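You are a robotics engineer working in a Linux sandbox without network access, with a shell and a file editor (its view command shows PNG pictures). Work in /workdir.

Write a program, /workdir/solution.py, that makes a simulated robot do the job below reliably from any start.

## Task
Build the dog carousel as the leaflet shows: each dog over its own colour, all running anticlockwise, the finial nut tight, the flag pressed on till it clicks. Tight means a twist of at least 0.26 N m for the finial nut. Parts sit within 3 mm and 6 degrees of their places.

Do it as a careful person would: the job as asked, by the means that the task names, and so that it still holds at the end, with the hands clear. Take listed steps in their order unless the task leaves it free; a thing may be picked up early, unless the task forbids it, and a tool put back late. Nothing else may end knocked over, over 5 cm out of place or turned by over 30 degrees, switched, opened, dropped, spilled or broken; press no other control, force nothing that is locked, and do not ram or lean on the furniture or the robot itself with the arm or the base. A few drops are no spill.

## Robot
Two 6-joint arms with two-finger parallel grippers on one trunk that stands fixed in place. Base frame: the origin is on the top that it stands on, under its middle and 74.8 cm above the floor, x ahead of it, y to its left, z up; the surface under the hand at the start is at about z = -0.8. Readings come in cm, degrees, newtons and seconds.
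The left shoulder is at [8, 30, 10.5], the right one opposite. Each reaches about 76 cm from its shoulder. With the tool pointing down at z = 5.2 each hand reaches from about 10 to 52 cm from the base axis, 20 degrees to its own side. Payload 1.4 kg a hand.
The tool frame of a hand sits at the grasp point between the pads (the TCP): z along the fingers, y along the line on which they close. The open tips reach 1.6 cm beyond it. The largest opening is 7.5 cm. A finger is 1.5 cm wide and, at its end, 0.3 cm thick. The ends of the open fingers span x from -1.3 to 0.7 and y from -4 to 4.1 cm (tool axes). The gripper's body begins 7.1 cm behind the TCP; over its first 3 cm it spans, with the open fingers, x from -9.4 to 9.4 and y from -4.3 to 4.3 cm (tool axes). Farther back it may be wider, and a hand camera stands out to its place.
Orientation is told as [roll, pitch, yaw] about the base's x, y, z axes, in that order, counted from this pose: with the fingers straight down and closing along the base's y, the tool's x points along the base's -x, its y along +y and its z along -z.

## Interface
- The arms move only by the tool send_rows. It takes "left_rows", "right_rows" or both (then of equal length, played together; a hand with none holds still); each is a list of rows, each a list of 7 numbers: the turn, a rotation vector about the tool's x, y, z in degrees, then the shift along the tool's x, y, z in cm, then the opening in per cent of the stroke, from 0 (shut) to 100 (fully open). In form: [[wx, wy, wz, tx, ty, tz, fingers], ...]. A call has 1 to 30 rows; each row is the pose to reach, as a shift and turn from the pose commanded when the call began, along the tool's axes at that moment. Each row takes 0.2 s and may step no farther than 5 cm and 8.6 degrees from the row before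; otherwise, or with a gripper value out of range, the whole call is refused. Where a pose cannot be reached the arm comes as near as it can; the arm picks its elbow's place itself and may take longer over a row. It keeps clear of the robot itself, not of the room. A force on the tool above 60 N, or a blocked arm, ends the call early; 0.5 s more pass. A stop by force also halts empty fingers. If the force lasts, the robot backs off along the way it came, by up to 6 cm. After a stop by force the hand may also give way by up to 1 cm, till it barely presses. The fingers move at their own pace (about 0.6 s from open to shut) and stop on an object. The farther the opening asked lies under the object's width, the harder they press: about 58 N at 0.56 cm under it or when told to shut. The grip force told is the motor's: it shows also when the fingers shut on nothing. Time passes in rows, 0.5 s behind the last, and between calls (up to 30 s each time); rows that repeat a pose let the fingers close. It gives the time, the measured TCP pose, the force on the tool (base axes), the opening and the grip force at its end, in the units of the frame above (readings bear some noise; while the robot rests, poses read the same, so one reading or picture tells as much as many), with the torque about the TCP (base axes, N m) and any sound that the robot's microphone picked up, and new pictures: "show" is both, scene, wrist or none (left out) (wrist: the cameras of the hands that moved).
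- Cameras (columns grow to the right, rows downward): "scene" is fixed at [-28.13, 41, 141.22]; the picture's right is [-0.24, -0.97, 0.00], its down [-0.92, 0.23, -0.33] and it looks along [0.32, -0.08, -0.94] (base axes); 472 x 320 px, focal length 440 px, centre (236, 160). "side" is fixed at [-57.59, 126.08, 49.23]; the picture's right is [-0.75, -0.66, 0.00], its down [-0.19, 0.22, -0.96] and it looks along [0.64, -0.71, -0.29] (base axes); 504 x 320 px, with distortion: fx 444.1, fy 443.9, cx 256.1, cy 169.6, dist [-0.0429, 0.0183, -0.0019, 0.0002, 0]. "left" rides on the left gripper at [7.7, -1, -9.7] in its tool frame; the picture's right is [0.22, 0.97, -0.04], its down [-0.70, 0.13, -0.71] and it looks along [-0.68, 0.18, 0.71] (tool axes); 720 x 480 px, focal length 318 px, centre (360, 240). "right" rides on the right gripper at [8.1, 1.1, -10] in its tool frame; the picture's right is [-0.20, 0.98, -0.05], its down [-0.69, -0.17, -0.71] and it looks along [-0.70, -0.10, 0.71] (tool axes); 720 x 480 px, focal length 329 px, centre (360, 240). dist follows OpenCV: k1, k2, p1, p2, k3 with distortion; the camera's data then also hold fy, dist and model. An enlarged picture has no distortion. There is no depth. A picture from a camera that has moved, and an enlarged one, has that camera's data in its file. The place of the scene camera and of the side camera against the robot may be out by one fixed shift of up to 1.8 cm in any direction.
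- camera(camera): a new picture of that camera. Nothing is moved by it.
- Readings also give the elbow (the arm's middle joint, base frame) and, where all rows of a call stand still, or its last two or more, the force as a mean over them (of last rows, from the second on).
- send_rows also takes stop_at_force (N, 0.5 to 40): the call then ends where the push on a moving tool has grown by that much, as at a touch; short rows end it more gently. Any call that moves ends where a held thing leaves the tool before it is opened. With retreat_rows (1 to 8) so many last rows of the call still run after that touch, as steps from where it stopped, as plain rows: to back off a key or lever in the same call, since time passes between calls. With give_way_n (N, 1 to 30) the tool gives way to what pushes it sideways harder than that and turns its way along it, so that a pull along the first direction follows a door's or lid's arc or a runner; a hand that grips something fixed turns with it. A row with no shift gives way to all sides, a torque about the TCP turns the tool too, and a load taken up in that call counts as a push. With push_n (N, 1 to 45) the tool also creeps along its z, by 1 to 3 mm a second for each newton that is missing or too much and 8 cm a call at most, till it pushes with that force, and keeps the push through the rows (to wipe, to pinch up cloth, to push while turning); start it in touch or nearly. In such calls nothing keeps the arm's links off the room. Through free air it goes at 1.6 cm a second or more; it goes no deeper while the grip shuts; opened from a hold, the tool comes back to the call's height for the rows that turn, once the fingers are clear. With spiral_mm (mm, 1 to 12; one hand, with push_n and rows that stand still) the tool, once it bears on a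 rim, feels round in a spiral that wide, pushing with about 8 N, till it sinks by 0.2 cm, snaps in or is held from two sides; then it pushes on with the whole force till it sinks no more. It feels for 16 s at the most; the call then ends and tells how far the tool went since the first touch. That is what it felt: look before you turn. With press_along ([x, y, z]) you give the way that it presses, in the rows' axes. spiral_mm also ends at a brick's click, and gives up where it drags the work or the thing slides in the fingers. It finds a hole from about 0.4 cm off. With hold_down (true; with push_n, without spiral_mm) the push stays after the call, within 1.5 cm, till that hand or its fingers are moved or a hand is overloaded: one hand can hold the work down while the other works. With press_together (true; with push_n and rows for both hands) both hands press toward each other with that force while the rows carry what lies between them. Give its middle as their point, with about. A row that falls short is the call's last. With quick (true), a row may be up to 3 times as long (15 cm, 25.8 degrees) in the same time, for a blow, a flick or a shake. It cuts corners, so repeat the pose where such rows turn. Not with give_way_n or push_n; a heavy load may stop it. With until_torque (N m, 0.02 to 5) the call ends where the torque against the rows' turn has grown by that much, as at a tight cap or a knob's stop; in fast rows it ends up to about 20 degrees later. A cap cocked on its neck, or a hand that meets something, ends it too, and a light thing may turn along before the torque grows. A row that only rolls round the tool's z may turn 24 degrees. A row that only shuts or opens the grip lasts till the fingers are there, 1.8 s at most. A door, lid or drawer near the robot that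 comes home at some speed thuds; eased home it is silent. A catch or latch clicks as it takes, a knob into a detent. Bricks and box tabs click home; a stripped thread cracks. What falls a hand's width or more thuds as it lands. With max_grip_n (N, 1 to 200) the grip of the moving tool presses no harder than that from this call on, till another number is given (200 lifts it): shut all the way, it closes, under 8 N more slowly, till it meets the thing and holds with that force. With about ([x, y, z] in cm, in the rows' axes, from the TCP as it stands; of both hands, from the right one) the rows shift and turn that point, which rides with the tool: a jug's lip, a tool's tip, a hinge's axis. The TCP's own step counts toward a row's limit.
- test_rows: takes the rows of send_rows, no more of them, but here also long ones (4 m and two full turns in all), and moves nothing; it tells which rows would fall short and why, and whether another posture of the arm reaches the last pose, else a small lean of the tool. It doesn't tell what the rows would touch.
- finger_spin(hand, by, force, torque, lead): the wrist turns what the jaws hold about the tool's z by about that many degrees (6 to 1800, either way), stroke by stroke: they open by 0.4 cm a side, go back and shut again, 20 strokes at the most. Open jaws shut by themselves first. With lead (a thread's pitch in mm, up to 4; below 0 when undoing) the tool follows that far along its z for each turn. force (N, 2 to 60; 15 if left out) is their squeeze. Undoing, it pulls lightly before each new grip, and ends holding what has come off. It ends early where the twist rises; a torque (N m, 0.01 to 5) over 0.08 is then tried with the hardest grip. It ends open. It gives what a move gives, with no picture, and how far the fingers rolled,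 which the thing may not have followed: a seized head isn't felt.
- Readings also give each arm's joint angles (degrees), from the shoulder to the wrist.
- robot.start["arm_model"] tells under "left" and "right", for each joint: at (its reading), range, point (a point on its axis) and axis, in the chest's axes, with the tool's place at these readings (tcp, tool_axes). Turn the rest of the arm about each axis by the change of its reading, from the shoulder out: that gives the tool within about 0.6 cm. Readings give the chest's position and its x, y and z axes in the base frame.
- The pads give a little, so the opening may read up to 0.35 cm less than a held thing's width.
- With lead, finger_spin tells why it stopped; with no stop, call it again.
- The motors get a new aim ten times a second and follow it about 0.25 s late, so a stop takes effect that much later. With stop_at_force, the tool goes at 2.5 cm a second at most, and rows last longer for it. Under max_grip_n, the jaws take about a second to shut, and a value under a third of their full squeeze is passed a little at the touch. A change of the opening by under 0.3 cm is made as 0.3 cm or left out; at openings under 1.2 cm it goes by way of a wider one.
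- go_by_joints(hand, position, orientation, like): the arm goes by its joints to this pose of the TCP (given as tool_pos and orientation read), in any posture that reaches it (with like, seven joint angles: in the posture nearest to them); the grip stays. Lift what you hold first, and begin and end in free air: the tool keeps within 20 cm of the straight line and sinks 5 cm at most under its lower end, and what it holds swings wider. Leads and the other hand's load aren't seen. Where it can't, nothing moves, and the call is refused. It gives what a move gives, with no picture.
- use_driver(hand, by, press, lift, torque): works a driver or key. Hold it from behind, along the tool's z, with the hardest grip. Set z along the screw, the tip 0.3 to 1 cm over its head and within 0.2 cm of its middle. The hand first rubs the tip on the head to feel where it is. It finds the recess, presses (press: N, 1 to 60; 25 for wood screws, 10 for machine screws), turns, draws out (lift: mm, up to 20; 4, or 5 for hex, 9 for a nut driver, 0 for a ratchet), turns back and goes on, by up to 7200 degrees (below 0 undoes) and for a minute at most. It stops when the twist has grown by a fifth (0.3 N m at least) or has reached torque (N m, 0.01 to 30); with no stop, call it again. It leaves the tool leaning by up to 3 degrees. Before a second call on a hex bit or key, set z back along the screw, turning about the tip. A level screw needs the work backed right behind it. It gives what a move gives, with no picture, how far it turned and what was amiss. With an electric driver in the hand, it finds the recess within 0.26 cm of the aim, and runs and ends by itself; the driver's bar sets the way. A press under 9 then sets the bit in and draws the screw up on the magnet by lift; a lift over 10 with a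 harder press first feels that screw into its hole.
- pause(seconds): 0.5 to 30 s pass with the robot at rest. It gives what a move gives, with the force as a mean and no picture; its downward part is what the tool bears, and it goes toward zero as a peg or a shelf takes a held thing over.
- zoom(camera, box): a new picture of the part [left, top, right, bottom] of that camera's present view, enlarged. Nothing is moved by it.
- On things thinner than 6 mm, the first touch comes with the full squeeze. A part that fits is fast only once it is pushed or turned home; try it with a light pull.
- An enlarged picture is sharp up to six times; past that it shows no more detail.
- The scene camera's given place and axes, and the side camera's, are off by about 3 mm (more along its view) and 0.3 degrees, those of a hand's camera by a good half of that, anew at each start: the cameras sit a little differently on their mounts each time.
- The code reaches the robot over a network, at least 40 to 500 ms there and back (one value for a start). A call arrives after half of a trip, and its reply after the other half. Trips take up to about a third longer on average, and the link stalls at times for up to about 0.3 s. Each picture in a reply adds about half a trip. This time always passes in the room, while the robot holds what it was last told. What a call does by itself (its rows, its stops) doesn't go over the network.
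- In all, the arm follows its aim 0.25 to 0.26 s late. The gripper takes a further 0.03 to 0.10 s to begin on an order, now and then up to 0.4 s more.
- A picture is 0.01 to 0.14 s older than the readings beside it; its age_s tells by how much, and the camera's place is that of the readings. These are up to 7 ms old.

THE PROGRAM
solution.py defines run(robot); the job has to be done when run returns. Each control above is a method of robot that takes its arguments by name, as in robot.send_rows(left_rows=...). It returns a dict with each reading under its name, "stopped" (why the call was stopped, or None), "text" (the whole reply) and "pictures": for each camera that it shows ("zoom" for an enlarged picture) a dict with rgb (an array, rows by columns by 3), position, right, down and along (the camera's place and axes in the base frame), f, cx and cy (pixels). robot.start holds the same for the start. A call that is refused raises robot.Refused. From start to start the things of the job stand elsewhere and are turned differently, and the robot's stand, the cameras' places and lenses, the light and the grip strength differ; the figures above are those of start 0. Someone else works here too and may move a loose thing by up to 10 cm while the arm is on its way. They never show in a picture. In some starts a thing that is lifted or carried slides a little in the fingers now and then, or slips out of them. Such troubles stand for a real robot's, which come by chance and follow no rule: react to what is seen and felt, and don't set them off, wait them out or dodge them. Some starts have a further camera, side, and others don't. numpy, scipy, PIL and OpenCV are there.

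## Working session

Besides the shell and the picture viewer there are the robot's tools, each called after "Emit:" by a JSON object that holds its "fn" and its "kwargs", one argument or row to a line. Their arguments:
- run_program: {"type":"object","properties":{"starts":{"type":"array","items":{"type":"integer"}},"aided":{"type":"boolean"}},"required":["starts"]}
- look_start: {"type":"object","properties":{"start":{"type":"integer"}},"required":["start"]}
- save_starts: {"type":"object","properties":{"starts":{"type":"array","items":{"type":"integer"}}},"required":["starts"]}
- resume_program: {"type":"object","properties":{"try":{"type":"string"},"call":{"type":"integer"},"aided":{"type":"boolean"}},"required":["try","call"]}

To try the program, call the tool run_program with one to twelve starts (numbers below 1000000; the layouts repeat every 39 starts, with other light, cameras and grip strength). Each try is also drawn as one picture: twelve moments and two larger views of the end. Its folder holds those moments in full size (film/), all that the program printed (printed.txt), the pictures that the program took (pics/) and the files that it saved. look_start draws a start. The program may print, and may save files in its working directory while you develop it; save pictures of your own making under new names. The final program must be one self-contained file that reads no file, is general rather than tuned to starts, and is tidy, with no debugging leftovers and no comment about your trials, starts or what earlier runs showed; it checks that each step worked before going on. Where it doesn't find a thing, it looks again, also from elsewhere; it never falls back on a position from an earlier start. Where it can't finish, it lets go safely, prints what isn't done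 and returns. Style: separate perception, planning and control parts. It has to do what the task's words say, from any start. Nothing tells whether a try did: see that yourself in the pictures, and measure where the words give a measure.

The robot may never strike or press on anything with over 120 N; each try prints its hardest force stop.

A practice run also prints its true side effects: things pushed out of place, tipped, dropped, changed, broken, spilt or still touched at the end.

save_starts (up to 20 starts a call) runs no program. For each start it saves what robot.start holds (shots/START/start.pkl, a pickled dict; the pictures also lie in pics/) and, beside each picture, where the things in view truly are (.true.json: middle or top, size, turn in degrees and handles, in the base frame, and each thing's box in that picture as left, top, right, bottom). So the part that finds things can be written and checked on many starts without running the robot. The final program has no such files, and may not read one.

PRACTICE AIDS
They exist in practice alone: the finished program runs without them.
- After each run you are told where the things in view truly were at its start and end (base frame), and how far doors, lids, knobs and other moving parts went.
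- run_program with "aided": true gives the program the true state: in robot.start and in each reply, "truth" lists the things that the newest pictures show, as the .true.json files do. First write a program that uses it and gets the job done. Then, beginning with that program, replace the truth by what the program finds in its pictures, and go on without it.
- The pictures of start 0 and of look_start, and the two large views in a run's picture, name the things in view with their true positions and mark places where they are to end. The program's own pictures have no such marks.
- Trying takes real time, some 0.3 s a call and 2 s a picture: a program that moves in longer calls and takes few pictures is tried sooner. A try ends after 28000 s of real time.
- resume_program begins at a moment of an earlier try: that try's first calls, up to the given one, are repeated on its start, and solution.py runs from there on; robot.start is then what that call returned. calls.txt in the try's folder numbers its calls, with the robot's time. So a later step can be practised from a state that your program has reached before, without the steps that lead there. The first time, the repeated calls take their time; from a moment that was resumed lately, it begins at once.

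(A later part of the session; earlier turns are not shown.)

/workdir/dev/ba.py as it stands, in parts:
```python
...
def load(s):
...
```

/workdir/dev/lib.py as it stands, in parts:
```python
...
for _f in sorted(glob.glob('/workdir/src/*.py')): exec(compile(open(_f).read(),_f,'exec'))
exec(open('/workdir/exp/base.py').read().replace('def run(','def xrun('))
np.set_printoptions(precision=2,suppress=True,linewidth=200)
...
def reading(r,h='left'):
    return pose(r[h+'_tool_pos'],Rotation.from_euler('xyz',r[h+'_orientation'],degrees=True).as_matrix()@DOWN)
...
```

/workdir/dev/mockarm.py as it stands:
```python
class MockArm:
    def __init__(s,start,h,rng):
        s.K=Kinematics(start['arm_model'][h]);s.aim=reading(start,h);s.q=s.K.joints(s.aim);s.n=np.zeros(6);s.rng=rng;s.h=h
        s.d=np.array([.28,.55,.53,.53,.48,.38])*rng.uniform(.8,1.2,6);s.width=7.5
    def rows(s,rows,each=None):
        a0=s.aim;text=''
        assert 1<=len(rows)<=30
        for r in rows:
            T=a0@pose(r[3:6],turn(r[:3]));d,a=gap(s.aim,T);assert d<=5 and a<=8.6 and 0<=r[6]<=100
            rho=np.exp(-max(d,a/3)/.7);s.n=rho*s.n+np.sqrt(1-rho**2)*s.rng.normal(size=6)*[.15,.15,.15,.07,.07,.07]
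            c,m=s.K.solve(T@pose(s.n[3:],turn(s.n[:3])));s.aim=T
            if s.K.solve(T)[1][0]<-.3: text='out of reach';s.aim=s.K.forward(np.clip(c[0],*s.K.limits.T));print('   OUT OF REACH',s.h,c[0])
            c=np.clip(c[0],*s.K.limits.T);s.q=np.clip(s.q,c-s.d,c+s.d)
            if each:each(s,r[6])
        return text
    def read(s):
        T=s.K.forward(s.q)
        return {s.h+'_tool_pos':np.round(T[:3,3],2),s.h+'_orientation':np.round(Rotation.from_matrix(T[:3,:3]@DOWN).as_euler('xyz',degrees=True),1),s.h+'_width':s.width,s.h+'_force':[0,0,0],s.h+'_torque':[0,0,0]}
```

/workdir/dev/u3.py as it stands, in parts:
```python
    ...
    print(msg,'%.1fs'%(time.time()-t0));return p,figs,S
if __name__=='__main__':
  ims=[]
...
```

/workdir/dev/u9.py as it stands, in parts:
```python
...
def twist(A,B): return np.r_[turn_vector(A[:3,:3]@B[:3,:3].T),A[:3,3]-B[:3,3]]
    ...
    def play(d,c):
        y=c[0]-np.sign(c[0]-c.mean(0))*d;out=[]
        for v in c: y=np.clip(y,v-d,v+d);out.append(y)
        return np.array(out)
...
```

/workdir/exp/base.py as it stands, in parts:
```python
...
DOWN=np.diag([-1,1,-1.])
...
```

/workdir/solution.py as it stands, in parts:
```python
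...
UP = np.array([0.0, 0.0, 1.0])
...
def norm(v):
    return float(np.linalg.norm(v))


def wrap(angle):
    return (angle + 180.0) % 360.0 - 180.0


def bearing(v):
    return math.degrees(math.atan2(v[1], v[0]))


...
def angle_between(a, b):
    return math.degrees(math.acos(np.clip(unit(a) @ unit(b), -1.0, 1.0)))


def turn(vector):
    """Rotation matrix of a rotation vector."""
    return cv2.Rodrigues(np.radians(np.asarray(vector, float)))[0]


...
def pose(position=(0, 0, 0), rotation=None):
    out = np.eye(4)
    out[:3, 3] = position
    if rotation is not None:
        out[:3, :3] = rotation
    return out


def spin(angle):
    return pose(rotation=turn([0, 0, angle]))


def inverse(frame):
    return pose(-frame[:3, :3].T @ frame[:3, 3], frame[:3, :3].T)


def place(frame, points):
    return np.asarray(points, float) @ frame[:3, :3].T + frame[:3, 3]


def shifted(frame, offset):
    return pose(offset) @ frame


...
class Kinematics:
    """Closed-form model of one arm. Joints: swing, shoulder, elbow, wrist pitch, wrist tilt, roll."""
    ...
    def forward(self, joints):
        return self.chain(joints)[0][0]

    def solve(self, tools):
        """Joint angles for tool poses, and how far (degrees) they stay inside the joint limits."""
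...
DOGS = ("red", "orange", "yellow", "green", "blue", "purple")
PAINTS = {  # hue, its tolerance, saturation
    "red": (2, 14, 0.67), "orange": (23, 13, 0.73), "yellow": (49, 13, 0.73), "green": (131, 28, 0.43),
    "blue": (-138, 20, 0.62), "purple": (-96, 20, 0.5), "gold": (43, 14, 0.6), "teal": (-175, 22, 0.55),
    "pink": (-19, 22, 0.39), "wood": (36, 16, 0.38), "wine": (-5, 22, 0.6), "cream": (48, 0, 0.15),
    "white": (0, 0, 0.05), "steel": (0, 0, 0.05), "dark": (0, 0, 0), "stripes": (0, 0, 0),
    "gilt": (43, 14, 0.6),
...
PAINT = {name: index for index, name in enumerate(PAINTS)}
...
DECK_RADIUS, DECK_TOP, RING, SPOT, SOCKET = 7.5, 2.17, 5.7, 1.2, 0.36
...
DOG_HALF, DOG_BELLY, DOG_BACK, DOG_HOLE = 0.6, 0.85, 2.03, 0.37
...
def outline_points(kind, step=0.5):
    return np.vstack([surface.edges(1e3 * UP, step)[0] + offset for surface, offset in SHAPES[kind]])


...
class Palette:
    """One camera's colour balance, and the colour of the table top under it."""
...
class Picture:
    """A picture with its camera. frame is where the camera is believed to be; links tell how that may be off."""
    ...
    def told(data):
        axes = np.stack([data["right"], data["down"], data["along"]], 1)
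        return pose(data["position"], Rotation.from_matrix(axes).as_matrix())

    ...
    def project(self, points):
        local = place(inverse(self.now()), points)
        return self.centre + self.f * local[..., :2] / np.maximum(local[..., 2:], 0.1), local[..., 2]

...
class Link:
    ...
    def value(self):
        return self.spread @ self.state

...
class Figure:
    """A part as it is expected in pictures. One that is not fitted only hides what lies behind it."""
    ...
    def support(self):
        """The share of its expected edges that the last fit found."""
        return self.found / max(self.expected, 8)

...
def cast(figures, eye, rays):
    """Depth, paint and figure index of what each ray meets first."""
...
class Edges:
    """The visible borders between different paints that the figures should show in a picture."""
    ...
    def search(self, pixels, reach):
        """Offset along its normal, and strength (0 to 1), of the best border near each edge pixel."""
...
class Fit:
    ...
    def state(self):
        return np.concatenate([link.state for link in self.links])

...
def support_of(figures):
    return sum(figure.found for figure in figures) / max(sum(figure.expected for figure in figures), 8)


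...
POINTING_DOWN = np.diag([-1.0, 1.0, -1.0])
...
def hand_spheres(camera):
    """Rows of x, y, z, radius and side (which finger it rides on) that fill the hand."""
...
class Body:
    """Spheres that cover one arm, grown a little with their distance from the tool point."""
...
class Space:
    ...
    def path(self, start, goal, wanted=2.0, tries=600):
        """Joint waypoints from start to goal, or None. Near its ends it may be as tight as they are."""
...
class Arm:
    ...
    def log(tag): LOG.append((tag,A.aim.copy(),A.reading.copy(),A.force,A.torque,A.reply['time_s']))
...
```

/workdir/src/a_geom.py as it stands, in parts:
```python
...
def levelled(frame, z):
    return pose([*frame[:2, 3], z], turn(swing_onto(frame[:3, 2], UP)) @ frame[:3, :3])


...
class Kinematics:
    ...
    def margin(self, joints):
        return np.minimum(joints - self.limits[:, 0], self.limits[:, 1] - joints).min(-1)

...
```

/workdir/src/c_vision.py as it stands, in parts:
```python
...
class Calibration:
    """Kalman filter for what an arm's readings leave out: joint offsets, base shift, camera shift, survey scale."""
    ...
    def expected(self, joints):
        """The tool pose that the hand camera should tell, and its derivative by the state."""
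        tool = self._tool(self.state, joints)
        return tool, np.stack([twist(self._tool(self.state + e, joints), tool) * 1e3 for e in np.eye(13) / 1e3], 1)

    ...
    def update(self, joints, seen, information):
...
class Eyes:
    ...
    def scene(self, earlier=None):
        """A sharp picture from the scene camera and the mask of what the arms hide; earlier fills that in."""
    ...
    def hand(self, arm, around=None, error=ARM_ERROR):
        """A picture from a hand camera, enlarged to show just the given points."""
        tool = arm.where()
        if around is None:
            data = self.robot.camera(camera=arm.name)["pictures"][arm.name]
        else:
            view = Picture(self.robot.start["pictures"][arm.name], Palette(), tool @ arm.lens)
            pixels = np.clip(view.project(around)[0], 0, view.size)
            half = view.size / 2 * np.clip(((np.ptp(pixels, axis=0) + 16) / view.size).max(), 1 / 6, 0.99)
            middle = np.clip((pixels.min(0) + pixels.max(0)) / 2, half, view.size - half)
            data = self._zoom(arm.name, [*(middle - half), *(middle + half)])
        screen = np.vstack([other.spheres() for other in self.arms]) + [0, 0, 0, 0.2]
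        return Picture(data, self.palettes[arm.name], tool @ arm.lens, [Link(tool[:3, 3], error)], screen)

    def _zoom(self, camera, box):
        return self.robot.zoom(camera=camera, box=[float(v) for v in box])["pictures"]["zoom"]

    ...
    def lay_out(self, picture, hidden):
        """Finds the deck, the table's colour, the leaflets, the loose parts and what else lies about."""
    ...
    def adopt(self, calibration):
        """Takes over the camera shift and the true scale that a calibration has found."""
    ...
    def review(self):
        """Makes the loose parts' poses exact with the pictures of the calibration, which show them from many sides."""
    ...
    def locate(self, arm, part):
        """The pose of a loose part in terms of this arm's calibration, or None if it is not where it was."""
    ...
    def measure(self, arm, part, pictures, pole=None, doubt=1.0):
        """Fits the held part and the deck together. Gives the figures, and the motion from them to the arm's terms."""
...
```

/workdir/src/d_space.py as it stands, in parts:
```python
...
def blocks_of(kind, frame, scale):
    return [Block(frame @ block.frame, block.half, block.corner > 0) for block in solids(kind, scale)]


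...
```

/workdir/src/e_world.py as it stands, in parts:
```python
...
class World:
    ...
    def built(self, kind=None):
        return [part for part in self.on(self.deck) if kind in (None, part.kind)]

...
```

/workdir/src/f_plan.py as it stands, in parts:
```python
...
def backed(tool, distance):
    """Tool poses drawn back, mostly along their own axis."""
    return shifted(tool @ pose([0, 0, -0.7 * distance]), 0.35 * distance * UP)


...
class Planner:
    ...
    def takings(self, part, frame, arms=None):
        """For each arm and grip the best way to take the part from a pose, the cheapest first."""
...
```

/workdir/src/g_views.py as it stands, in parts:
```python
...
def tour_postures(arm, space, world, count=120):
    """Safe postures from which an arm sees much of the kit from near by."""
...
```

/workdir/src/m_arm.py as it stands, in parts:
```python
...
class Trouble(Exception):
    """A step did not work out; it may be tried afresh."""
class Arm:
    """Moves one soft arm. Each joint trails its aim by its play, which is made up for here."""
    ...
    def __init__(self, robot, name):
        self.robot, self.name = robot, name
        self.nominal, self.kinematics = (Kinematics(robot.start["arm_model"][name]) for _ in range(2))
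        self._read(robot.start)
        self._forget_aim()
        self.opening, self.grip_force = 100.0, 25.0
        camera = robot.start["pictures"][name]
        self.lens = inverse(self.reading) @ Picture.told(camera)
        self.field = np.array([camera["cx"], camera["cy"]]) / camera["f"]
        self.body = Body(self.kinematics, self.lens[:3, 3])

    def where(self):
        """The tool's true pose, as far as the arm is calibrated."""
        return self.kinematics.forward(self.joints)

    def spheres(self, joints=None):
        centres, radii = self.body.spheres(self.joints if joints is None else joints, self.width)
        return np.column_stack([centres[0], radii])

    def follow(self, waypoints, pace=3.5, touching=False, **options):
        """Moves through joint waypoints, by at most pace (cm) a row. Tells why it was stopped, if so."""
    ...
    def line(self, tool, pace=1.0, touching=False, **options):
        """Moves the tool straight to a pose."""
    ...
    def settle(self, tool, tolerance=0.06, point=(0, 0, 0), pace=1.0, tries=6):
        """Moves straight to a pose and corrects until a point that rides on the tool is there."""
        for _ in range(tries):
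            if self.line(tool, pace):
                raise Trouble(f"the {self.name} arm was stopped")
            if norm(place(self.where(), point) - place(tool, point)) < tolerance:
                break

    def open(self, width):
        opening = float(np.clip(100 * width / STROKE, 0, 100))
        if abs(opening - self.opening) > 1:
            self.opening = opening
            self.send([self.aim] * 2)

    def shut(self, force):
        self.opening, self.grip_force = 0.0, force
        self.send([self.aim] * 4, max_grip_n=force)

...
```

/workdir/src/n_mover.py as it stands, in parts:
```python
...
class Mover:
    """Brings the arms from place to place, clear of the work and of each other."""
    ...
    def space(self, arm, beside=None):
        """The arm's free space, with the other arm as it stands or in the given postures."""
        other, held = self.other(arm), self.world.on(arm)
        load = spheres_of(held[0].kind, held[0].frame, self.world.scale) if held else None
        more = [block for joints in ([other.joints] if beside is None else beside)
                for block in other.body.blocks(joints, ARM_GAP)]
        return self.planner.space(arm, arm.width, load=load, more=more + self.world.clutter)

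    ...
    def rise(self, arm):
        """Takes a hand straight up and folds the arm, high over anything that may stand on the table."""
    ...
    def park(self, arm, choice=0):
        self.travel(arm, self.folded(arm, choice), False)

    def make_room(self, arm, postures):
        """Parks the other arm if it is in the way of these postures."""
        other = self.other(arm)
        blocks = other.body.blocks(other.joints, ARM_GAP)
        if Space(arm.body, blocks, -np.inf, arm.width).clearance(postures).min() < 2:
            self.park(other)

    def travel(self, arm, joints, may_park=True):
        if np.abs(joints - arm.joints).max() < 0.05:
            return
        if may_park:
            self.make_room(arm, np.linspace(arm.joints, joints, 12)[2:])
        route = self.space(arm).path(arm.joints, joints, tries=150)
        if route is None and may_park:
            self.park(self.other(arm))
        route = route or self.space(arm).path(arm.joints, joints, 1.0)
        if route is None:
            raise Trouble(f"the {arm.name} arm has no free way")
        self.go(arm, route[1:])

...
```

```bash
cd /workdir && python3 - <<'E'
s=open('src/c_vision.py').read()
a=s.index("            view = Picture(self.robot.start");b=s.index("        screen = np.vstack([other")
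s=s[:a]+'''            local = place(inverse(tool @ arm.lens), around)
            flat = np.clip(local[:, :2] / np.maximum(local[:, 2:], 0.1) / arm.field, -1, 1)
            half = np.clip(np.ptp(flat, axis=0).max() / 2 + 0.03, 1 / 6, 0.99)
            middle = 1 + np.clip((flat.min(0) + flat.max(0)) / 2, half - 1, 1 - half)
            data = self._zoom(arm.name, [*(middle - half) * arm.centre, *(middle + half) * arm.centre])
'''+s[b:]
open('src/c_vision.py','w').write(s)
s=open('src/m_arm.py').read()
s=s.replace('''        self.field = np.array([camera["cx"], camera["cy"]]) / camera["f"]
''','''        self.centre = np.array([camera["cx"], camera["cy"]], float)
        self.field = self.centre / camera["f"]
''')
open('src/m_arm.py','w').write(s)
E
cat > src/p_build.py <<'E'


# ======================================================================================
# Control: the job
# ======================================================================================

NOMINAL_TABLE = 0.4
GRIP_FORCE = {"ceiling": 40, "roof": 40, "nut": 40, "flag": 40, "column": 30}


class Builder:
    def __init__(self, robot):
        self.arms = [Arm(robot, name) for name in ("left", "right")]
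        self.world = World(NOMINAL_TABLE)
        self.eyes = Eyes(robot, self.world, self.arms)
        self.planner = Planner(self.world, self.arms)
        self.mover = Mover(self.world, self.planner, self.arms)

    def prepare(self):
        for arm in self.arms:
            self.mover.rise(arm)
            arm.open(1.5)
        if not self.eyes.lay_out(*self.overview()):
            raise Trouble("the deck is not in sight")
        deck = self.world.deck.where()[:3, 3]
        for arm, spread in zip(sorted(self.arms, key=lambda arm: norm(deck - arm.kinematics.base)), (0.007, 0)):
            self.calibrate(arm, spread)
        self.eyes.review()

    def overview(self):
        view = None
        for choice in (1, 0):
            for arm in self.arms:
                self.mover.park(arm, choice)
            view = self.eyes.scene(view)
        return view

    def calibrate(self, arm, scale_spread):
        calibration = Calibration(arm, self.world.deck.where()[:3, 3], scale_spread)
        options = list(tour_postures(arm, self.mover.space(arm), self.world))
        slopes, looks = [calibration.expected(joints)[1] for joints in options], 0
        for _ in range(min(18, len(options))):
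            gains = [np.linalg.slogdet(calibration.doubt(slope))[1] - np.abs(joints - arm.joints).max() / 400
                     for joints, slope in zip(options, slopes)]
            best = int(np.argmax(gains)) if looks else 0
            del slopes[best]
            self.mover.travel(arm, options.pop(best), wanted=5.0)
            looks += self.eyes.calibrate(calibration)
            if looks >= 11:
                break
        self.eyes.adopt(calibration)
        self.mover.park(arm)

    def mount(self, part):
        world = self.world
        slot = None
        if part.kind == "pole":
            main = min(self.arms, key=lambda arm: norm(world.deck.where()[:3, 3] - arm.kinematics.base))
            slot = max(set(range(6)) - {pole.slot for pole in world.built("pole")},
                       key=lambda k: norm(world.seat("pole", k)[:3, 3] - main.kinematics.base))
            part = min(world.on(world.rack), key=lambda p: min([m.cost for m in self.planner.takings(p, p.where())], default=99))
        for _ in range(3):
            move = self.planner.move(part, world.seat(part.kind, slot))
            if move is None:
                raise Trouble(f"no way to bring the {part.kind}")
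            self.take(part, move)
            part.slot = slot
            if move.final:
                return self.seat(part, move)
            self.lay(part, move)

    def take(self, part, move):
        arm, planned = move.arm, part.where()
        self.mover.make_room(arm, arm.kinematics.joints(move.tool))
        arm.open(move.grip.width + OPEN_BY)
        self.mover.travel(arm, arm.kinematics.joints(backed(move.tool, APPROACH)))
        for distance in (1.6, 0):
            seen = self.eyes.locate(arm, part)
            if seen is None:
                raise Trouble(f"the {part.kind} is gone")
            tool = seen @ inverse(planned) @ move.tool
            if distance:
                arm.settle(backed(tool, distance), 0.12, tries=3)
        arm.settle(backed(tool, 0.35), 0.1, tries=2)
        arm.settle(tool, 0.07, tries=4)
        part.put(seen, arm)
        arm.shut(GRIP_FORCE.get(part.kind, 22))
        if not -0.5 < arm.width - move.grip.width < 0.3:
            raise Trouble(f"the fingers missed the {part.kind}")
        arm.line(shifted(arm.where(), LIFT * UP))

    def lay(self, part, move):
        arm, tool = move.arm, move.target @ inverse(part.frame)
        self.mover.travel(arm, arm.kinematics.joints(shifted(tool, LIFT * UP)))
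        arm.settle(shifted(tool, 0.4 * UP), 0.15)
        arm.lower(tool)
        self.release(part, move)
        part.put(levelled(part.where(), self.world.table))
        arm.line(shifted(arm.where(), (LIFT + 1) * UP))

    def release(self, part, move):
        move.arm.open(move.grip.width + LOOSEN_BY)

    def sight(self, part, watcher, doubt):
        """The tool pose with which the held part would sit in its place."""
        world, arm = self.world, part.parent
        pole = next((p for p in world.built("pole") if part.kind in DOGS and p.slot == DOGS.index(part.kind)), None)
        points = [place(p.where(), outline_points(p.kind) * world.scale) for p in (part, pole or world.deck)]
        pictures = [self.eyes.hand(arm)] + ([self.eyes.hand(watcher, np.vstack(points))] if watcher else [])
        figures, to_arm = self.eyes.measure(arm, part, pictures, pole, doubt)
        if figures[part].support() < 0.3:
            raise Trouble(f"the {part.kind} is not in the hand")
        seat, held = world.seat(part.kind, part.slot), figures[part].now()
        if pole:
            seat = figures[pole].now() @ inverse(pole.where()) @ seat
        if part.kind not in DOGS:
            seat = pose(seat[:3, 3], levelled(held, 0)[:3, :3])
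        entry = to_arm @ seat @ pose(world.stroke(part.kind) * UP)
        return entry @ inverse(part.frame), entry[:3, 2]

    def seat(self, part, move):
        world, arm, stroke = self.world, move.arm, self.world.stroke(part.kind)
        tool = move.target @ inverse(part.frame)
        postures = arm.kinematics.solve([shifted(tool, h * UP) for h in (stroke + HOVER, move.drop)])[0]
        self.mover.travel(arm, postures[0])
        mouth = UP * (DOG_BELLY if part.kind in DOGS else 0.0)
        watcher = self.mover.watcher(arm, place(move.target, mouth + (stroke + 0.3) * UP), postures)
        for doubt in (1.5, 1.0):
            entry, up = self.sight(part, watcher, doubt)
            arm.settle(shifted(entry, (0.6 if doubt > 1 else 0.4) * up), 0.08, place(part.frame, mouth))
        if part.kind in ("nut", "flag"):
            return self.fasten(part, move, entry, up, watcher)
        depth = min(stroke - move.drop, 1.0 if part.kind in DOGS else 1.8)
        short = arm.lower(shifted(entry, -depth * up), 0.12)
        if short > depth - 0.6:
            self.sight(part, watcher, 1.0)
            raise Trouble(f"the {part.kind} does not go on")
        arm.lower(shifted(entry, (move.drop - stroke - 0.3 * (move.drop == 0)) * up), 0.5)
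        self.sight(part, watcher, 1.0)
        self.release(part, move)
        part.put(world.seat(part.kind, part.slot), world.deck)
        arm.line(shifted(entry, max(HOVER, 4.5 - stroke) * up), 1.5)


def run(robot):
    builder = Builder(robot)
    builder.prepare()
    for part in builder.world.parts[:-2]:
        builder.mount(part)
E
python3 - <<'E'
s=open('/workdir/src/m_arm.py').read()
s=s.replace('''    def open(self, width):''','''    def lower(self, tool, step=0.12):
        """Creeps down to a pose, till it is there or held up. Tells by how much it stays short."""
        start, stalls = self.where()[2, 3] - tool[2, 3], 0
        left = start
        while left > 0.05 and stalls < 4:
            if self.line(shifted(tool, max(left - step, 0.0) * UP), 0.5):
                break
            now = self.where()[2, 3] - tool[2, 3]
            stalls = max(0, stalls + (0.5 * min(step, left) - left + now) / 0.05)
            left = now
        return self.where()[2, 3] - tool[2, 3]

    def open(self, width):''')
open('/workdir/src/m_arm.py','w').write(s)
s=open('/workdir/src/n_mover.py').read()
s=s.replace("def travel(self, arm, joints, may_park=True):","def travel(self, arm, joints, may_park=True, wanted=2.0):").replace("path(arm.joints, joints, tries=150)","path(arm.joints, joints, wanted, 150)")
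open('/workdir/src/n_mover.py','w').write(s)
E
cat > exp/dbg.py <<'E'


import pickle, time, io, base64, zlib, traceback, os
np.set_printoptions(precision=2, suppress=True, linewidth=220)
G = globals()
OUT = G.get("OUT", "")


class Tap:
    def __init__(s, robot, n=0):
        s.r, s.n, s.start, s.Refused, s.log, s.t0, s.c0 = robot, n, robot.start, robot.Refused, [], time.time(), time.process_time()
        s.f = open(OUT + "log.txt", "w", 1); s.g = open(OUT + "moves.txt", "w", 1)

    def __getattr__(s, name):
        def call(**kw):
            r = getattr(s.r, name)(**kw); s.n += 1
            s.log.append((s.n, name, kw, {k: v for k, v in r.items() if k not in ("pictures", "scene", "left", "right", "side", "zoom")}))
            extra = [l for l in r["text"].split("\n") if l and not l.startswith(("left_", "right_", "chest", "time_s")) and "f, cx and cy" not in l]
            if extra and name not in ("camera", "zoom"): say("  >", name, " | ".join(extra)[:300])
            return r
        return call


def say(*a):
    print(f"[{TAP.n} {time.time() - TAP.t0:.0f}s c{time.process_time() - TAP.c0:.0f}]", *a, file=TAP.f)


class Pk(pickle.Pickler):
    def persistent_id(s, o):
        if isinstance(o, Tap): return "TAP"
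        if isinstance(o, type) and G.get(o.__name__) is o and o.__module__ == Tap.__module__: return o.__name__


class Up(pickle.Unpickler):
    def persistent_load(s, k): return G[k]


def dump(o, name):
    b = io.BytesIO(); Pk(b).dump(o); open(OUT + name, "wb").write(zlib.compress(b.getvalue(), 1))


def undump(b): return Up(io.BytesIO(zlib.decompress(b))).load()


def overlay(p, figs, text=""):
    im = np.ascontiguousarray(np.clip(p.rgb[..., ::-1] * 150 / p.level, 0, 255).astype(np.uint8))
    if any(f.fitted for f in figs):
        e = Edges(p, figs)
        if len(e.owner):
            u = p.project(e.points())[0]; m, st = e.search(u, 5)
            for a, b, c in zip(u, m, st):
                cv2.circle(im, tuple(np.round(a * 16).astype(int).tolist()), 16, (0, 255, 0) if abs(b) < 1.8 and c > .2 else (0, 0, 255) if c > .2 else (255, 0, 255), -1, cv2.LINE_AA, 4)
    cv2.putText(im, text, (4, 18), 0, .6, (0, 255, 255), 2)
    return im


def hook(cls, name, before=None, after=None):
    cls = G.get(cls); f = getattr(cls, name, None)
    if f is None: return
    def g(s, *a, **k):
        m = before(s, *a, **k) if before else None
        r = f(s, *a, **k)
        if after: after(s, m, r, *a, **k)
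        return r
    setattr(cls, name, g)


LAST = {}
hook("Fit", "refine", after=lambda s, m, r, *a: LAST.update(fit=s))


def shot(tag):
    fit = LAST["fit"]
    for k, p in enumerate(fit.pictures[:3]):
        cv2.imwrite(f"{OUT}o{TAP.n:04d}_{tag}_{k}.jpg", overlay(p, fit.figures, f"{TAP.n} {tag}"), [1, 88])


def sup(f): return f"{f.found}/{f.expected}"
def at(F): return f"{F[:3, 3]}y{bearing(F[:3, 0]):.0f}" + (f"t{angle_between(F[:3, 2], UP):.1f}" if F[2, 2] < .99999 else "")
def snap(tag): return lambda s, *a, **k: dump((BUILDER, a, k), f"s{TAP.n:04d}_{tag}.pk")
def mv(m): return "None" if m is None else f"{m.arm.name} w{m.grip.width:.1f} lean{angle_between(m.tool[:3, 2], -UP):.0f} hold{m.grip.hold[:3, 3]} q{m.arm.kinematics.joints(m.tool).round()} drop{m.drop:.1f} c{m.cost:.1f} {'' if m.final else 'RELAY ' + at(m.target)}"


def _lay(s, m, r, p, hidden):
    say("layout", r, f"scale {s.world.scale:.3f}", "missing", [q.kind for q in s.world.all() if q.frame is None], "deck", at(s.world.deck.where()) if r else "")
    cv2.imwrite(f"{OUT}o{TAP.n:04d}_layout.jpg", overlay(p, list(s.figures({None: []}).values())))
hook("Eyes", "lay_out", after=_lay)
def _cal(s, m, r, c):
    F = LAST["fit"].figures; say("look", c.arm.name, r, sum(f.found for f in F), f"{support_of(F):.2f}", c.arm.joints.round(), c.state[:12], f"{100 * c.state[12]:.2f}%"); shot("cal")
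hook("Eyes", "calibrate", after=_cal)
def _refit(s, m, r, part, ps, *a):
    F = LAST["fit"].figures; say("  refit", part.kind, r, len(ps), sum(f.found for f in F), f"{support_of(F):.2f}", twist(part.where(), m)[2:5], ps[0].links[0].value()[:6] if ps[0].links else "")
hook("Eyes", "_refit", lambda s, part, *a: part.where(), _refit)
hook("Eyes", "locate", snap("locate"), lambda s, m, r, arm, part, *a: shot("loc_" + part.kind))
def _measure(s, m, r, arm, part, ps, pole=None, *a):
    F = r[0]; say("  measure", part.kind, sup(F[part]), "deck", sup(F[s.world.deck]), "grip", twist(part.frame, m[0]), "slide", twist(s.world.deck.frame, m[1])[2:5], "hand", ps[0].links[0].value()[:6],
                  ("pole " + sup(F[pole]) + str(F[pole].links[-1].value()[[0, 1, 5]])) if pole else ""); shot("mea_" + part.kind)
hook("Eyes", "measure", lambda s, arm, part, *a: (part.frame, s.world.deck.frame), _measure)
hook("Builder", "sight", snap("sight"))
hook("Builder", "mount", lambda s, part: (say("== MOUNT", part.kind), dump(s, f"k{TAP.n:04d}_{part.kind}.pk")))
hook("Planner", "move", after=lambda s, m, r, part, seat: say("plan", part.kind, at(part.where()), mv(r)))
hook("Arm", "shut", after=lambda s, m, r, *a: say("  shut", s.width, s.reply.get(s.name + "_grip_force")))
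hook("Arm", "lower", lambda s, *a: TAP.n, lambda s, m, r, *a: say(f"  lower {TAP.n - m} calls, short {r:.2f} F{s.force}"))
hook("Mover", "watcher", after=lambda s, m, r, arm, point, *a: say("  watcher", r and (r.joints.round(), (r.where() @ r.lens)[:3, 3] - point)))
hook("Trouble", "__init__", lambda s, *a: say("!! TROUBLE", *a))
hook("Arm", "line", lambda s, tool, *a, **k: LAST.update(line=tool), lambda *a, **k: LAST.update(line=None))
def _send(s, m, r, aims, **k):
    T = LAST.get("line")
    print(TAP.n, s.name[0], len(aims), "at", s.where()[:3, 3], "trail", twist(s.aim, s.reading)[3:], "err", twist(s.where(), T) if T is not None else "", "F", s.force, "T", s.torque, "w", s.width, file=TAP.g)
hook("Arm", "send", after=_send)
hook("Builder", "__init__", lambda s, robot: G.update(BUILDER=s))

plain_run = run


def run(robot):
    global TAP, BUILDER
    TAP = Tap(robot, G.get("RESUME_AT", 0))
    try:
        if "RESUME" in G:
            BUILDER = undump(base64.b64decode(RESUME)); resumed(BUILDER)
        else:
            G.get("main", plain_run)(TAP)
    except Exception:
        say(traceback.format_exc()); print(traceback.format_exc()[-400:])
    finally:
        say("END"); dump(BUILDER, f"k{TAP.n:04d}_end.pk"); pickle.dump(TAP.log, open(OUT + "calls.pkl", "wb"))
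        print(f"calls {TAP.n} wall {time.time() - TAP.t0:.0f} cpu {time.process_time() - TAP.c0:.0f}")
E
cat > dev/build.py <<'E'
"""build.py [--final] [--resume file.pk] [extra.py ...]"""
import sys,glob,base64,re
a=sys.argv[1:];s=''.join(open(f).read() for f in sorted(glob.glob('/workdir/src/*.py')))
if a[:1]!=['--final']:
    s+=open('/workdir/exp/dbg.py').read()
    if a[:1]==['--resume']:
        n=int(re.search(r'/[ks](\d+)_',a[1])[1]);s+=f"\nRESUME_AT={n}\nRESUME={base64.b64encode(open(a[1],'rb').read())!r}\n";a=a[2:];print('resume at',n)
    for f in a:s+='\n\n'+open(f).read()
compile(s,'solution.py','exec');open('/workdir/solution.py','w').write(s)
E
cat > dev/mock.py <<'E'
exec(open('/workdir/dev/lib.py').read().replace("exec(open('/workdir/exp/base.py').read().replace('def run(','def xrun('))","import pickle,time;DOWN=POINTING_DOWN"));exec(open('/workdir/dev/mockarm.py').read())
import colorsys,shutil
COL=np.array([np.array(colorsys.hsv_to_rgb(h%360/360,s,{'dark':.1,'gilt':.85,'wine':.45,'white':.95,'steel':.7,'cream':.85}.get(n,.7)))*255 for n,(h,t,s) in PAINTS.items()]+[[125,112,66]]);COL[PAINT['stripes']]=COL[0]
class Mock:
    class Refused(Exception):pass
    def __init__(s,n,seed=0):
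        s.rng=rng=np.random.default_rng(seed);st=pickle.load(open(f'/workdir/shots/{n}/start.pkl','rb'));s.st=st
        L=pickle.load(open(f'/workdir/dev/sv{n}.pkl','rb'));s.k=L[0][2];s.z=L[0][1][2,3];s.F=[Figure(k,F,s.k) for k,F,_ in L];s.deck=s.F[0]
        s.A={h:MockArm(st,h,rng) for h in('left','right')};s.hits={}
        for h,a in s.A.items():
            a.T=Kinematics(st['arm_model'][h]);a.T.offsets=rng.normal(size=6)*[.7,.7,.7,3,2,3];a.lens=inverse(reading(st,h))@Picture.told(st['pictures'][h])
            a.true_lens=a.lens@pose(rng.normal(size=3)*.1,turn(rng.normal(size=3)*.1));a.body=Body(a.T,a.lens[:3,3]);a.body.hand=hand_spheres(a.lens[:3,3]);a.held=None
        s.scene=shifted(Picture.told(st['pictures']['scene']),[.7,-.8,-1]);s.start={**st,**s.reply(),'pictures':{c:s.render(c) for c in('scene','left','right')}}
    def reply(s,text='',stopped=None):return {**s.A['left'].read(),**s.A['right'].read(),'stopped':stopped,'text':text}
    def render(s,c,box=None):
        d=dict(s.st['pictures'][c]);H,W=d['rgb'].shape[:2]
        if box is not None:k=W/(box[2]-box[0]);assert box[0]>=-1e-6 and box[1]>=-1e-6 and box[2]<=W+1e-6 and box[3]<=H+1e-6;d.update(f=d['f']*k,cx=(d['cx']-box[0])*k,cy=(d['cy']-box[1])*k)
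        F=s.scene if c=='scene' else s.A[c].T.forward(s.A[c].q)@s.A[c].true_lens;p=Picture(d,Palette(),F);eye=F[:3,3]
        rays=p.rays(np.stack(np.meshgrid(np.arange(W),np.arange(H)),-1));dep=np.full((H,W),np.inf);im=np.zeros((H,W,3),np.float32)+COL[-1]
        g=eye+rays*(s.z-eye[2])/np.minimum(rays[...,2:],-1e-3);D=s.__dict__.setdefault('d0',s.deck.frame[:3,3]);im[(g[...,0]>D[0]+20)&(np.abs(g[...,1]-D[1])<19)]=225
        for f in s.F:
            u,z=p.project(place(f.frame,outline_points(f.kind)*s.k))
            if z.max()<1:continue
            lo,hi=np.clip([u.min(0)-3,u.max(0)+4],0,[W,H]).astype(int);w=np.s_[lo[1]:hi[1],lo[0]:hi[0]]
            if (hi<=lo).any():continue
            t,pa,_=cast([f],eye,rays[w].reshape(-1,3));t=t.reshape(dep[w].shape);m=t<dep[w];dep[w][m]=t[m];im[w][m]=COL[pa.reshape(m.shape)[m]]
        for a in s.A.values():
            (C,),R=a.body.spheres(a.q,a.width);u,z=p.project(C);dd=np.full((H,W),1e9,np.float32)
            for i in np.argsort(-z):
                if z[i]>R[i]+2.5:cv2.circle(dd,tuple(int(v) for v in u[i]),int(R[i]*p.f/z[i]),float(z[i]),-1)
            im[(dd<dep)&(dd<1e8)]=35
        d['rgb']=np.uint8(np.clip(cv2.GaussianBlur(im,(0,0),.8)+2*s.rng.standard_normal(im.shape,np.float32),0,255));return d
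    def camera(s,camera):return {'text':'','stopped':None,'pictures':{camera:s.render(camera)}}
    def zoom(s,camera,box):return {'text':'','stopped':None,'pictures':{'zoom':s.render(camera,box)}}
    def step(s,a,o):
        T=a.T.forward(a.q);want=o*.075
        if a.held:
            a.held.frame=T@a.hold
            if want>a.width+.25:s.fall(a.held);a.held=None
        elif want<a.width and o==0:
            for f in s.F:
                for ax,pt,w,_ in PINCHES.get(f.kind,[]):
                    e=place(inverse(T)@f.frame,np.array(pt)*s.k)-PAD
                    if not a.held and abs(e[1])<(a.width-w*s.k)/2 and norm(e[[0,2]])<.9 and abs(T[:3,1]@f.frame[:3,2])<.4 and(f.kind not in DOGS or abs(T[:3,1]@f.frame[:3,ax])>.9):
                        a.held=f;a.hold=shifted(inverse(T)@f.frame,[0,-e[1],0]);a.width=w*s.k-.1;say('  ## grasp',f.kind,e)
        if not a.held:a.width=want
        (C,),R=a.body.spheres(a.q,a.width);S=np.c_[C,R]
        if (C[:,2]-R).min()<s.z-.15:say('  ## HIT table',(C[:,2]-R).min()-s.z)
        for f in s.F:
            if f is not a.held and np.linalg.norm(C-f.frame[:3,3],axis=1).min()<25:
                d=min((b.distance(C)-R).min() for b in blocks_of(f.kind,f.frame,s.k))
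                if d<-.03 and TAP.n>s.hits.get(f.kind,-9)+5:s.hits[f.kind]=TAP.n;say('  ## HIT',f.kind,f'{d:.2f}')
    def fall(s,f):
        D=s.deck.frame;seats=[D@spin(60*k)@pose([RING*s.k,0,0])@spin(90) for k in range(6)] if f.kind in DOGS+('pole',) else [D]
        S=min(seats,key=lambda S:norm((S-f.frame)[:2,3]));e=norm((S-f.frame)[:2,3]);h=f.frame[2,3]-s.z-LEVELS[f.kind][0]*s.k if f.kind in LEVELS else 0
        say('  ## release',f.kind,f'off {e:.2f} high {h:.2f} tilt {angle_between(f.frame[:3,2],UP):.1f} yaw {wrap(bearing(f.frame[:3,0])-bearing(S[:3,0])):.1f}')
        if e<.35 and f.kind in LEVELS:f.frame=pose([*S[:2,3],s.z+LEVELS[f.kind][0]*s.k],levelled(f.frame,0)[:3,:3])
        else:f.frame=levelled(f.frame,s.z)
    def send_rows(s,left_rows=None,right_rows=None,**k):
        return s.reply(''.join(s.A[h].rows(r,s.step) for h,r in(('left',left_rows),('right',right_rows)) if r))
if __name__=='__main__':
    n=int(sys.argv[1]);OUT=f'/workdir/m/{n}/';shutil.rmtree(OUT,True);os.makedirs(OUT)
    exec(compile(open('/workdir/exp/dbg.py').read(),'/workdir/exp/dbg.py','exec'))
    for f in sys.argv[2:]:exec(compile(open(f).read(),f,'exec'))
    run(Mock(n))
E
export OMP_NUM_THREADS=1; df -h . | tail -1; timeout 550 python3 dev/mock.py 6; cut -c1-200 m/6/log.txt | tail -60
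```

```text
/dev/vda        252G  3.0G   79G   4% /
   OUT OF REACH right [ 56.99   6.45  70.41  89.58  88.53 -78.49]
   OUT OF REACH right [ 54.63   5.9   65.79  95.94  90.63 -82.91]
ws),('right',right_rows)) if r))
                   ~~~~~~~^^^^^^^^^^^^^^^^^^^^^^^^^^^^^^^^^^^^^^^^^^^^^^^^^^^^^^^^^^^^^^^^^^^^^^^^^^^^^^^^
  File "/workdir/dev/mock.py", line 60, in <genexpr>
    return s.reply(''.join(s.A[h].rows(r,s.step) for h,r in(('left',left_rows),('right',right_rows)) if r))
                           ~~~~~~~~~~~^^^^^^^^^^
  File "<string>", line 9, in rows
AssertionError

calls 98 wall 29 cpu 28
[77 20s c20] look right True 718 0.97 [29. 36. 62. 84. 36. -4.] [ 0.61 -0.02 -0.47 -2.71 -0.94  0.66 -0.71  0.83  1.13  0.03 -0.08 -0.  ] 0.00%
[79 21s c21] look right True 1107 0.94 [ 25. -39. 126.  82.  49.  77.] [ 0.61 -0.02 -0.47 -2.72 -0.95  0.65 -0.71  0.83  1.14  0.03 -0.08 -0.  ] 0.00%
[80 22s c21]   refit deck True 5 1741 0.98 [ 0. -0. -0.] 
[80 23s c22]   refit rack True 5 3591 0.94 [ 0.03 -0.   -0.  ] 
[80 23s c23]   refit foot True 5 334 0.96 [ 0.  0. -0.] 
[80 23s c23]   refit column True 5 505 0.77 [0. 0. 0.] 
[80 24s c23]   refit blue True 5 128 0.68 [-0.11  0.01 -0.  ] 
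[80 24s c24]   refit green True 5 333 0.80 [-0.16 -0.   -0.01] 
[80 25s c24]   refit yellow True 5 188 0.58 [-0.09  0.   -0.  ] 
[80 25s c24]   refit orange True 5 245 0.72 [-0.46  0.01  0.01] 
[80 25s c25]   refit red True 5 194 0.74 [0.13 0.   0.  ] 
[80 26s c25]   refit purple True 5 160 0.61 [-0.   -0.01 -0.  ] 
[80 26s c26]   refit ceiling True 5 939 0.99 [0. 0. 0.] 
[80 26s c26]   refit roof True 5 802 1.00 [ 0. -0.  0.] 
[80 27s c26]   refit nut True 5 297 0.96 [ 0.   -0.01 -0.  ] 
[80 27s c26]   refit flag True 5 298 0.90 [-0.17  0.    0.  ] 
[80 27s c26] == MOUNT foot
[80 27s c27] plan foot [ 8.56 10.92  0.4 ]y0 right w5.0 lean34 hold[0.3  0.   1.84] q[ 79.  17. 116.  23.  70. -36.] drop10.2 c2.2 
[85 28s c27]   refit foot True 1 102 1.00 [0. 0. 0.] [-0.07  0.01  0.   -0.   -0.    0.  ]
[89 28s c28]   refit foot True 1 109 0.99 [0.   0.   0.01] [-0.05 -0.08  0.   -0.   -0.    0.01]
[95 28s c28]   ## grasp foot [ 0.26 -0.03  0.35]
[96 28s c28]   shut 4.914975018769318 None
[98 29s c28] Traceback (most recent call last):
  File "/workdir/exp/dbg.py", line 123, in run
    G.get("main", plain_run)(TAP)
    ~~~~~~~~~~~~~~~~~~~~~~~~^^^^^
  File "/workdir/src/p_build.py", line 149, in run
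    builder.mount(part)
    ~~~~~~~~~~~~~^^^^^^
  File "/workdir/exp/dbg.py", line 62, in g
    r = f(s, *a, **k)
  File "/workdir/src/p_build.py", line 69, in mount
    return self.seat(part, move)
           ~~~~~~~~~^^^^^^^^^^^^
  File "/workdir/src/p_build.py", line 125, in seat
    self.mover.travel(arm, postures[0])
    ~~~~~~~~~~~~~~~~~^^^^^^^^^^^^^^^^^^
  File "/workdir/src/n_mover.py", line 65, in travel
    self.go(arm, route[1:])
    ~~~~~~~^^^^^^^^^^^^^^^^
  File "/workdir/src/n_mover.py", line 40, in go
    stopped = arm.follow(route)
  File "/workdir/src/m_arm.py", line 47, in follow
    stopped = self.send(self.nominal.chain(aims)[0], **options)
  File "/workdir/exp/dbg.py", line 62, in g
    r = f(s, *a, **k)
  File "/workdir/src/m_arm.py", line 106, in send
    reply = self.robot.send_rows(**{self.name + "_rows": rows}, **options)
  File "/workdir/exp/dbg.py", line 16, in call
    r = getattr(s.r, name)(**kw); s.n += 1
  File "/workdir/dev/mock.py", line 60, in send_rows
    return s.reply(''.join(s.A[h].rows(r,s.step) for h,r in(('left',left_rows),('right',right_rows)) if r))
                   ~~~~~~~^^^^^^^^^^^^^^^^^^^^^^^^^^^^^^^^^^^^^^^^^^^^^^^^^^^^^^^^^^^^^^^^^^^^^^^^^^^^^^^^
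  File "/workdir/dev/mock.py", line 60, in <genexpr>
    return s.reply(''.join(s.A[h].rows(r,s.step) for h,r in(('left',left_rows),('right',right_rows)) if r))
                           ~~~~~~~~~~~^^^^^^^^^^
  File "<string>", line 9, in rows
AssertionError

[98 29s c28] END
```

```bash
cd /workdir && python3 - <<'E'
s=open('src/p_build.py').read()
s=s.replace("part.put(seen, arm)","part.put(tool @ move.grip.hold, arm)")
open('src/p_build.py','w').write(s)
s=open('src/n_mover.py').read()
s=s.replace('''            return
        if may_park:''','''            return
        if arm.kinematics.margin(joints) < 0:
            raise Trouble(f"the {arm.name} arm cannot reach so far")
        if may_park:''')
open('src/n_mover.py','w').write(s)
E
export OMP_NUM_THREADS=1; (timeout 550 python3 dev/mock.py 1 &  timeout 550 python3 dev/mock.py 6; wait); grep -E "##|!!|plan|Error|END|layout" m/6/log.txt | cut -c1-170 | tail -70; tail -5 m/1/log.txt
```

```text
p_build.py", line 149, in run
    builder.mount(part)
    ~~~~~~~~~~~~~^^^^^^
  File "/workdir/exp/dbg.py", line 62, in g
    r = f(s, *a, **k)
  File "/workdir/src/p_build.py", line 69, in mount
    return self.seat(part, move)
           ~~~~~~~~~^^^^^^^^^^^^
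  File "/workdir/src/p_build.py", line 137, in seat
    raise Trouble(f"the {part.kind} does not go on")
Trouble: the foot does not go on

calls 106 wall 33 cpu 32
calls 937 wall 160 cpu 158
[28 6s c5] layout True scale 1.005 missing [] deck [31.76  8.37  0.4 ]y-56
[80 28s c27] plan foot [ 8.56 10.92  0.4 ]y0 right w5.0 lean34 hold[0.3  0.   1.84] q[ 79.  17. 116.  23.  70. -36.] drop10.2 c2.2 
[95 28s c28]   ## grasp foot [ 0.26 -0.03  0.35]
[135 32s c31]   ## release foot off 0.03 high 10.13 tilt 0.3 yaw -15.0
[137 32s c32] plan column [17.66 14.96  0.4 ]y0 right w3.4 lean40 hold[3.48 0.   5.49] q[ 74.  16. 109.  18.  90.  -1.] drop4.2 c1.5 
[151 33s c33]   ## grasp column [ 0.2  -0.1   0.18]
[204 37s c37]   ## release column off 0.05 high 4.19 tilt 0.1 yaw 30.3
[206 39s c38] plan pole [27.15 26.05  0.9 ]y105 left w0.7 lean10 hold[1.23 0.   9.22] q[ 15. -10. 122.  62.  88. -16.] drop0.0 c0.8 
[218 41s c40]   ## grasp pole [-0.01  0.04 -0.  ]
[249 45s c45]   ## release pole off 0.09 high -0.32 tilt 0.1 yaw 74.7
[251 47s c46] plan pole [23.43 25.07  0.9 ]y105 left w0.7 lean10 hold[1.23 0.   9.22] q[ 20. -18. 128.  65.  87. -25.] drop0.0 c0.3 
[262 49s c48]   ## grasp pole [ 0.02 -0.01  0.04]
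[295 54s c53]   ## release pole off 0.03 high -0.26 tilt 0.1 yaw 30.1
[297 55s c54] plan pole [26.15 29.74  0.9 ]y105 left w0.7 lean4 hold[0.37 0.   9.32] q[  8.  -8. 120.  67.  89. -23.] drop0.0 c0.4 
[309 56s c56]   ## grasp pole [0.   0.03 0.05]
[346 61s c61]   ## release pole off 0.02 high -0.49 tilt 0.2 yaw 105.1
[348 62s c62] plan pole [25.18 33.43  0.9 ]y105 left w0.7 lean4 hold[0.37 0.   9.32] q[ -5. -10. 122.  67.  91.  -6.] drop0.0 c0.2 
[358 64s c63]   ## grasp pole [-0.    0.01 -0.02]
[389 69s c68]   ## release pole off 0.07 high -0.30 tilt 0.1 yaw -45.0
[391 70s c69] plan pole [22.46 28.75  0.9 ]y105 left w0.7 lean2 hold[-0.49  0.    9.34] q[ 10. -10. 123.  72.  91.  -6.] drop0.0 c0.8 
[402 71s c70]   ## grasp pole [ 0.02 -0.01  0.03]
[437 77s c76]   ## release pole off 0.14 high -0.40 tilt 0.1 yaw 74.9
[439 78s c77] plan pole [21.47 32.46  0.9 ]y105 left w0.7 lean2 hold[-0.49  0.    9.34] q[ -6. -12. 124.  73.  91.   8.] drop0.0 c0.9 
[452 79s c78]   ## grasp pole [0.1  0.04 0.09]
[490 85s c84]   ## release pole off 0.07 high -0.27 tilt 0.1 yaw -74.8
[492 86s c85] plan blue [11.85 -9.85  0.4 ]y134 right w4.9 lean20 hold[-0.98 -0.17  3.23] q[ 62.  17. 115.  70.  85.  17.] drop1.4 c4.2 
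[504 87s c86]   ## grasp blue [-0.08  0.03  0.06]
[549 94s c93]   ## release blue off 0.20 high 0.97 tilt 0.3 yaw -0.1
[551 95s c94] plan green [30.18 19.75  0.4 ]y69 left w1.2 lean28 hold[0.48 0.   2.38] q[ 16.   7. 124.  56.  63. -97.] drop2.8 c3.1 
[565 96s c95]   ## grasp green [ 0.11 -0.    0.19]
[604 105s c104]   ## release green off 0.07 high 2.65 tilt 0.1 yaw 0.1
[606 106s c105] plan yellow [26.14 -9.81  0.4 ]y-170 left w1.2 lean16 hold[0.18 0.   2.41] q[ 65.  43.  71.  65. 106.  74.] drop2.8 c2.1 
[617 107s c106]   ## grasp yellow [-0.    0.05  0.12]
[652 116s c115]   ## release yellow off 0.02 high 2.77 tilt 0.2 yaw 0.3
[654 117s c115] plan orange [45.38 -1.98  0.4 ]y-156 left w1.2 lean28 hold[0.48 0.   2.38] q[ 46.  54.  53.  65. 117.  66.] drop2.8 c2.7 
[668 118s c116]   ## grasp orange [0.1  0.06 0.17]
[707 124s c123]   ## release orange off 0.03 high 2.70 tilt 0.4 yaw 0.3
[709 129s c127] plan red [15.97  1.37  0.4 ]y-131 left w1.2 lean10 hold[ 0.03 -0.    2.39] q[ 73.  13. 115.  50.  83. -58.] drop0.0 c0.8 RELAY [16.57  1.11  0.4 ]y34
[719 130s c128]   ## grasp red [-0.    0.02  0.08]
[726 130s c128]   ## release red off 11.77 high -3.83 tilt 0.2 yaw 119.8
[728 131s c130] plan red [16.51  1.08  0.4 ]y33 right w1.2 lean16 hold[0.18 0.   2.41] q[ 70.  11. 118.  42. 101.  35.] drop2.8 c2.0 
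[740 132s c131]   ## grasp red [-0.02 -0.06  0.1 ]
[773 139s c137]   ## release red off 0.04 high 2.67 tilt 0.1 yaw 0.1
[775 140s c138] plan purple [14.45  9.57  0.4 ]y-137 left w1.2 lean16 hold[0.18 0.   2.41] q[ 66.  -6. 135.  49.  76. -70.] drop2.8 c2.1 
[786 141s c139]   ## grasp purple [0.1  0.03 0.09]
[822 150s c148]   ## release purple off 0.03 high 2.62 tilt 0.2 yaw 0.1
[824 150s c149] plan ceiling [39.45 28.67  0.4 ]y0 left w3.0 lean28 hold[0.98 0.   3.31] q[  6.   3. 127.  25.  93.   5.] drop0.7 c0.3 
[834 151s c150]   ## grasp ceiling [0.09 0.03 0.18]
[879 155s c153]   ## release ceiling off 0.05 high 0.73 tilt 0.1 yaw 14.9
[881 155s c153] plan roof [ 39.92 -13.22   0.4 ]y0 left w2.6 lean34 hold[2.2  0.   4.66] q[54. 44. 66. 39. 95.  7.] drop0.0 c0.5 
[893 156s c154]   ## grasp roof [0.1  0.   0.14]
[935 159s c158]   ## release roof off 0.04 high -0.26 tilt 0.2 yaw 60.2
[937 159s c158] END
  File "/workdir/src/p_build.py", line 137, in seat
    raise Trouble(f"the {part.kind} does not go on")
Trouble: the foot does not go on

[106 33s c32] END
```

```bash
cd /workdir && python3 - <<'E'
s=open('src/m_arm.py').read()
a=s.index("    def lower(");b=s.index("    def open(")
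s=s[:a]+'''    def lower(self, tool, step=0.12, give=0.5):
        """Creeps down to a pose, till it is there or held up. Tells by how much it stays short."""
        sag, wander, free = self.sag, self.wander, self._pressing()
        for _ in range(int(3 * (self.where()[2, 3] - tool[2, 3]) / step) + 8):
            left = self.where()[2, 3] - tool[2, 3]
            if left < 0.05 or self._pressing() - free > give or self.line(shifted(tool, max(left - step, 0) * UP), 0.5):
                break
        short = self.where()[2, 3] - tool[2, 3]
        if self._pressing() - free > 0.25:
            self.sag, self.wander = sag, 0 * wander
            self.follow([self.joints])
        return short

    def _pressing(self):
        """How far the aim lies below the tool, beyond the joints' play."""
        return self.reading[2, 3] - self.nominal.forward(self.joints + self.sag + self.wander)[2, 3]

'''+s[b:]
open('src/m_arm.py','w').write(s)
E
python3 dev/build.py
```

```text
(no output)
```

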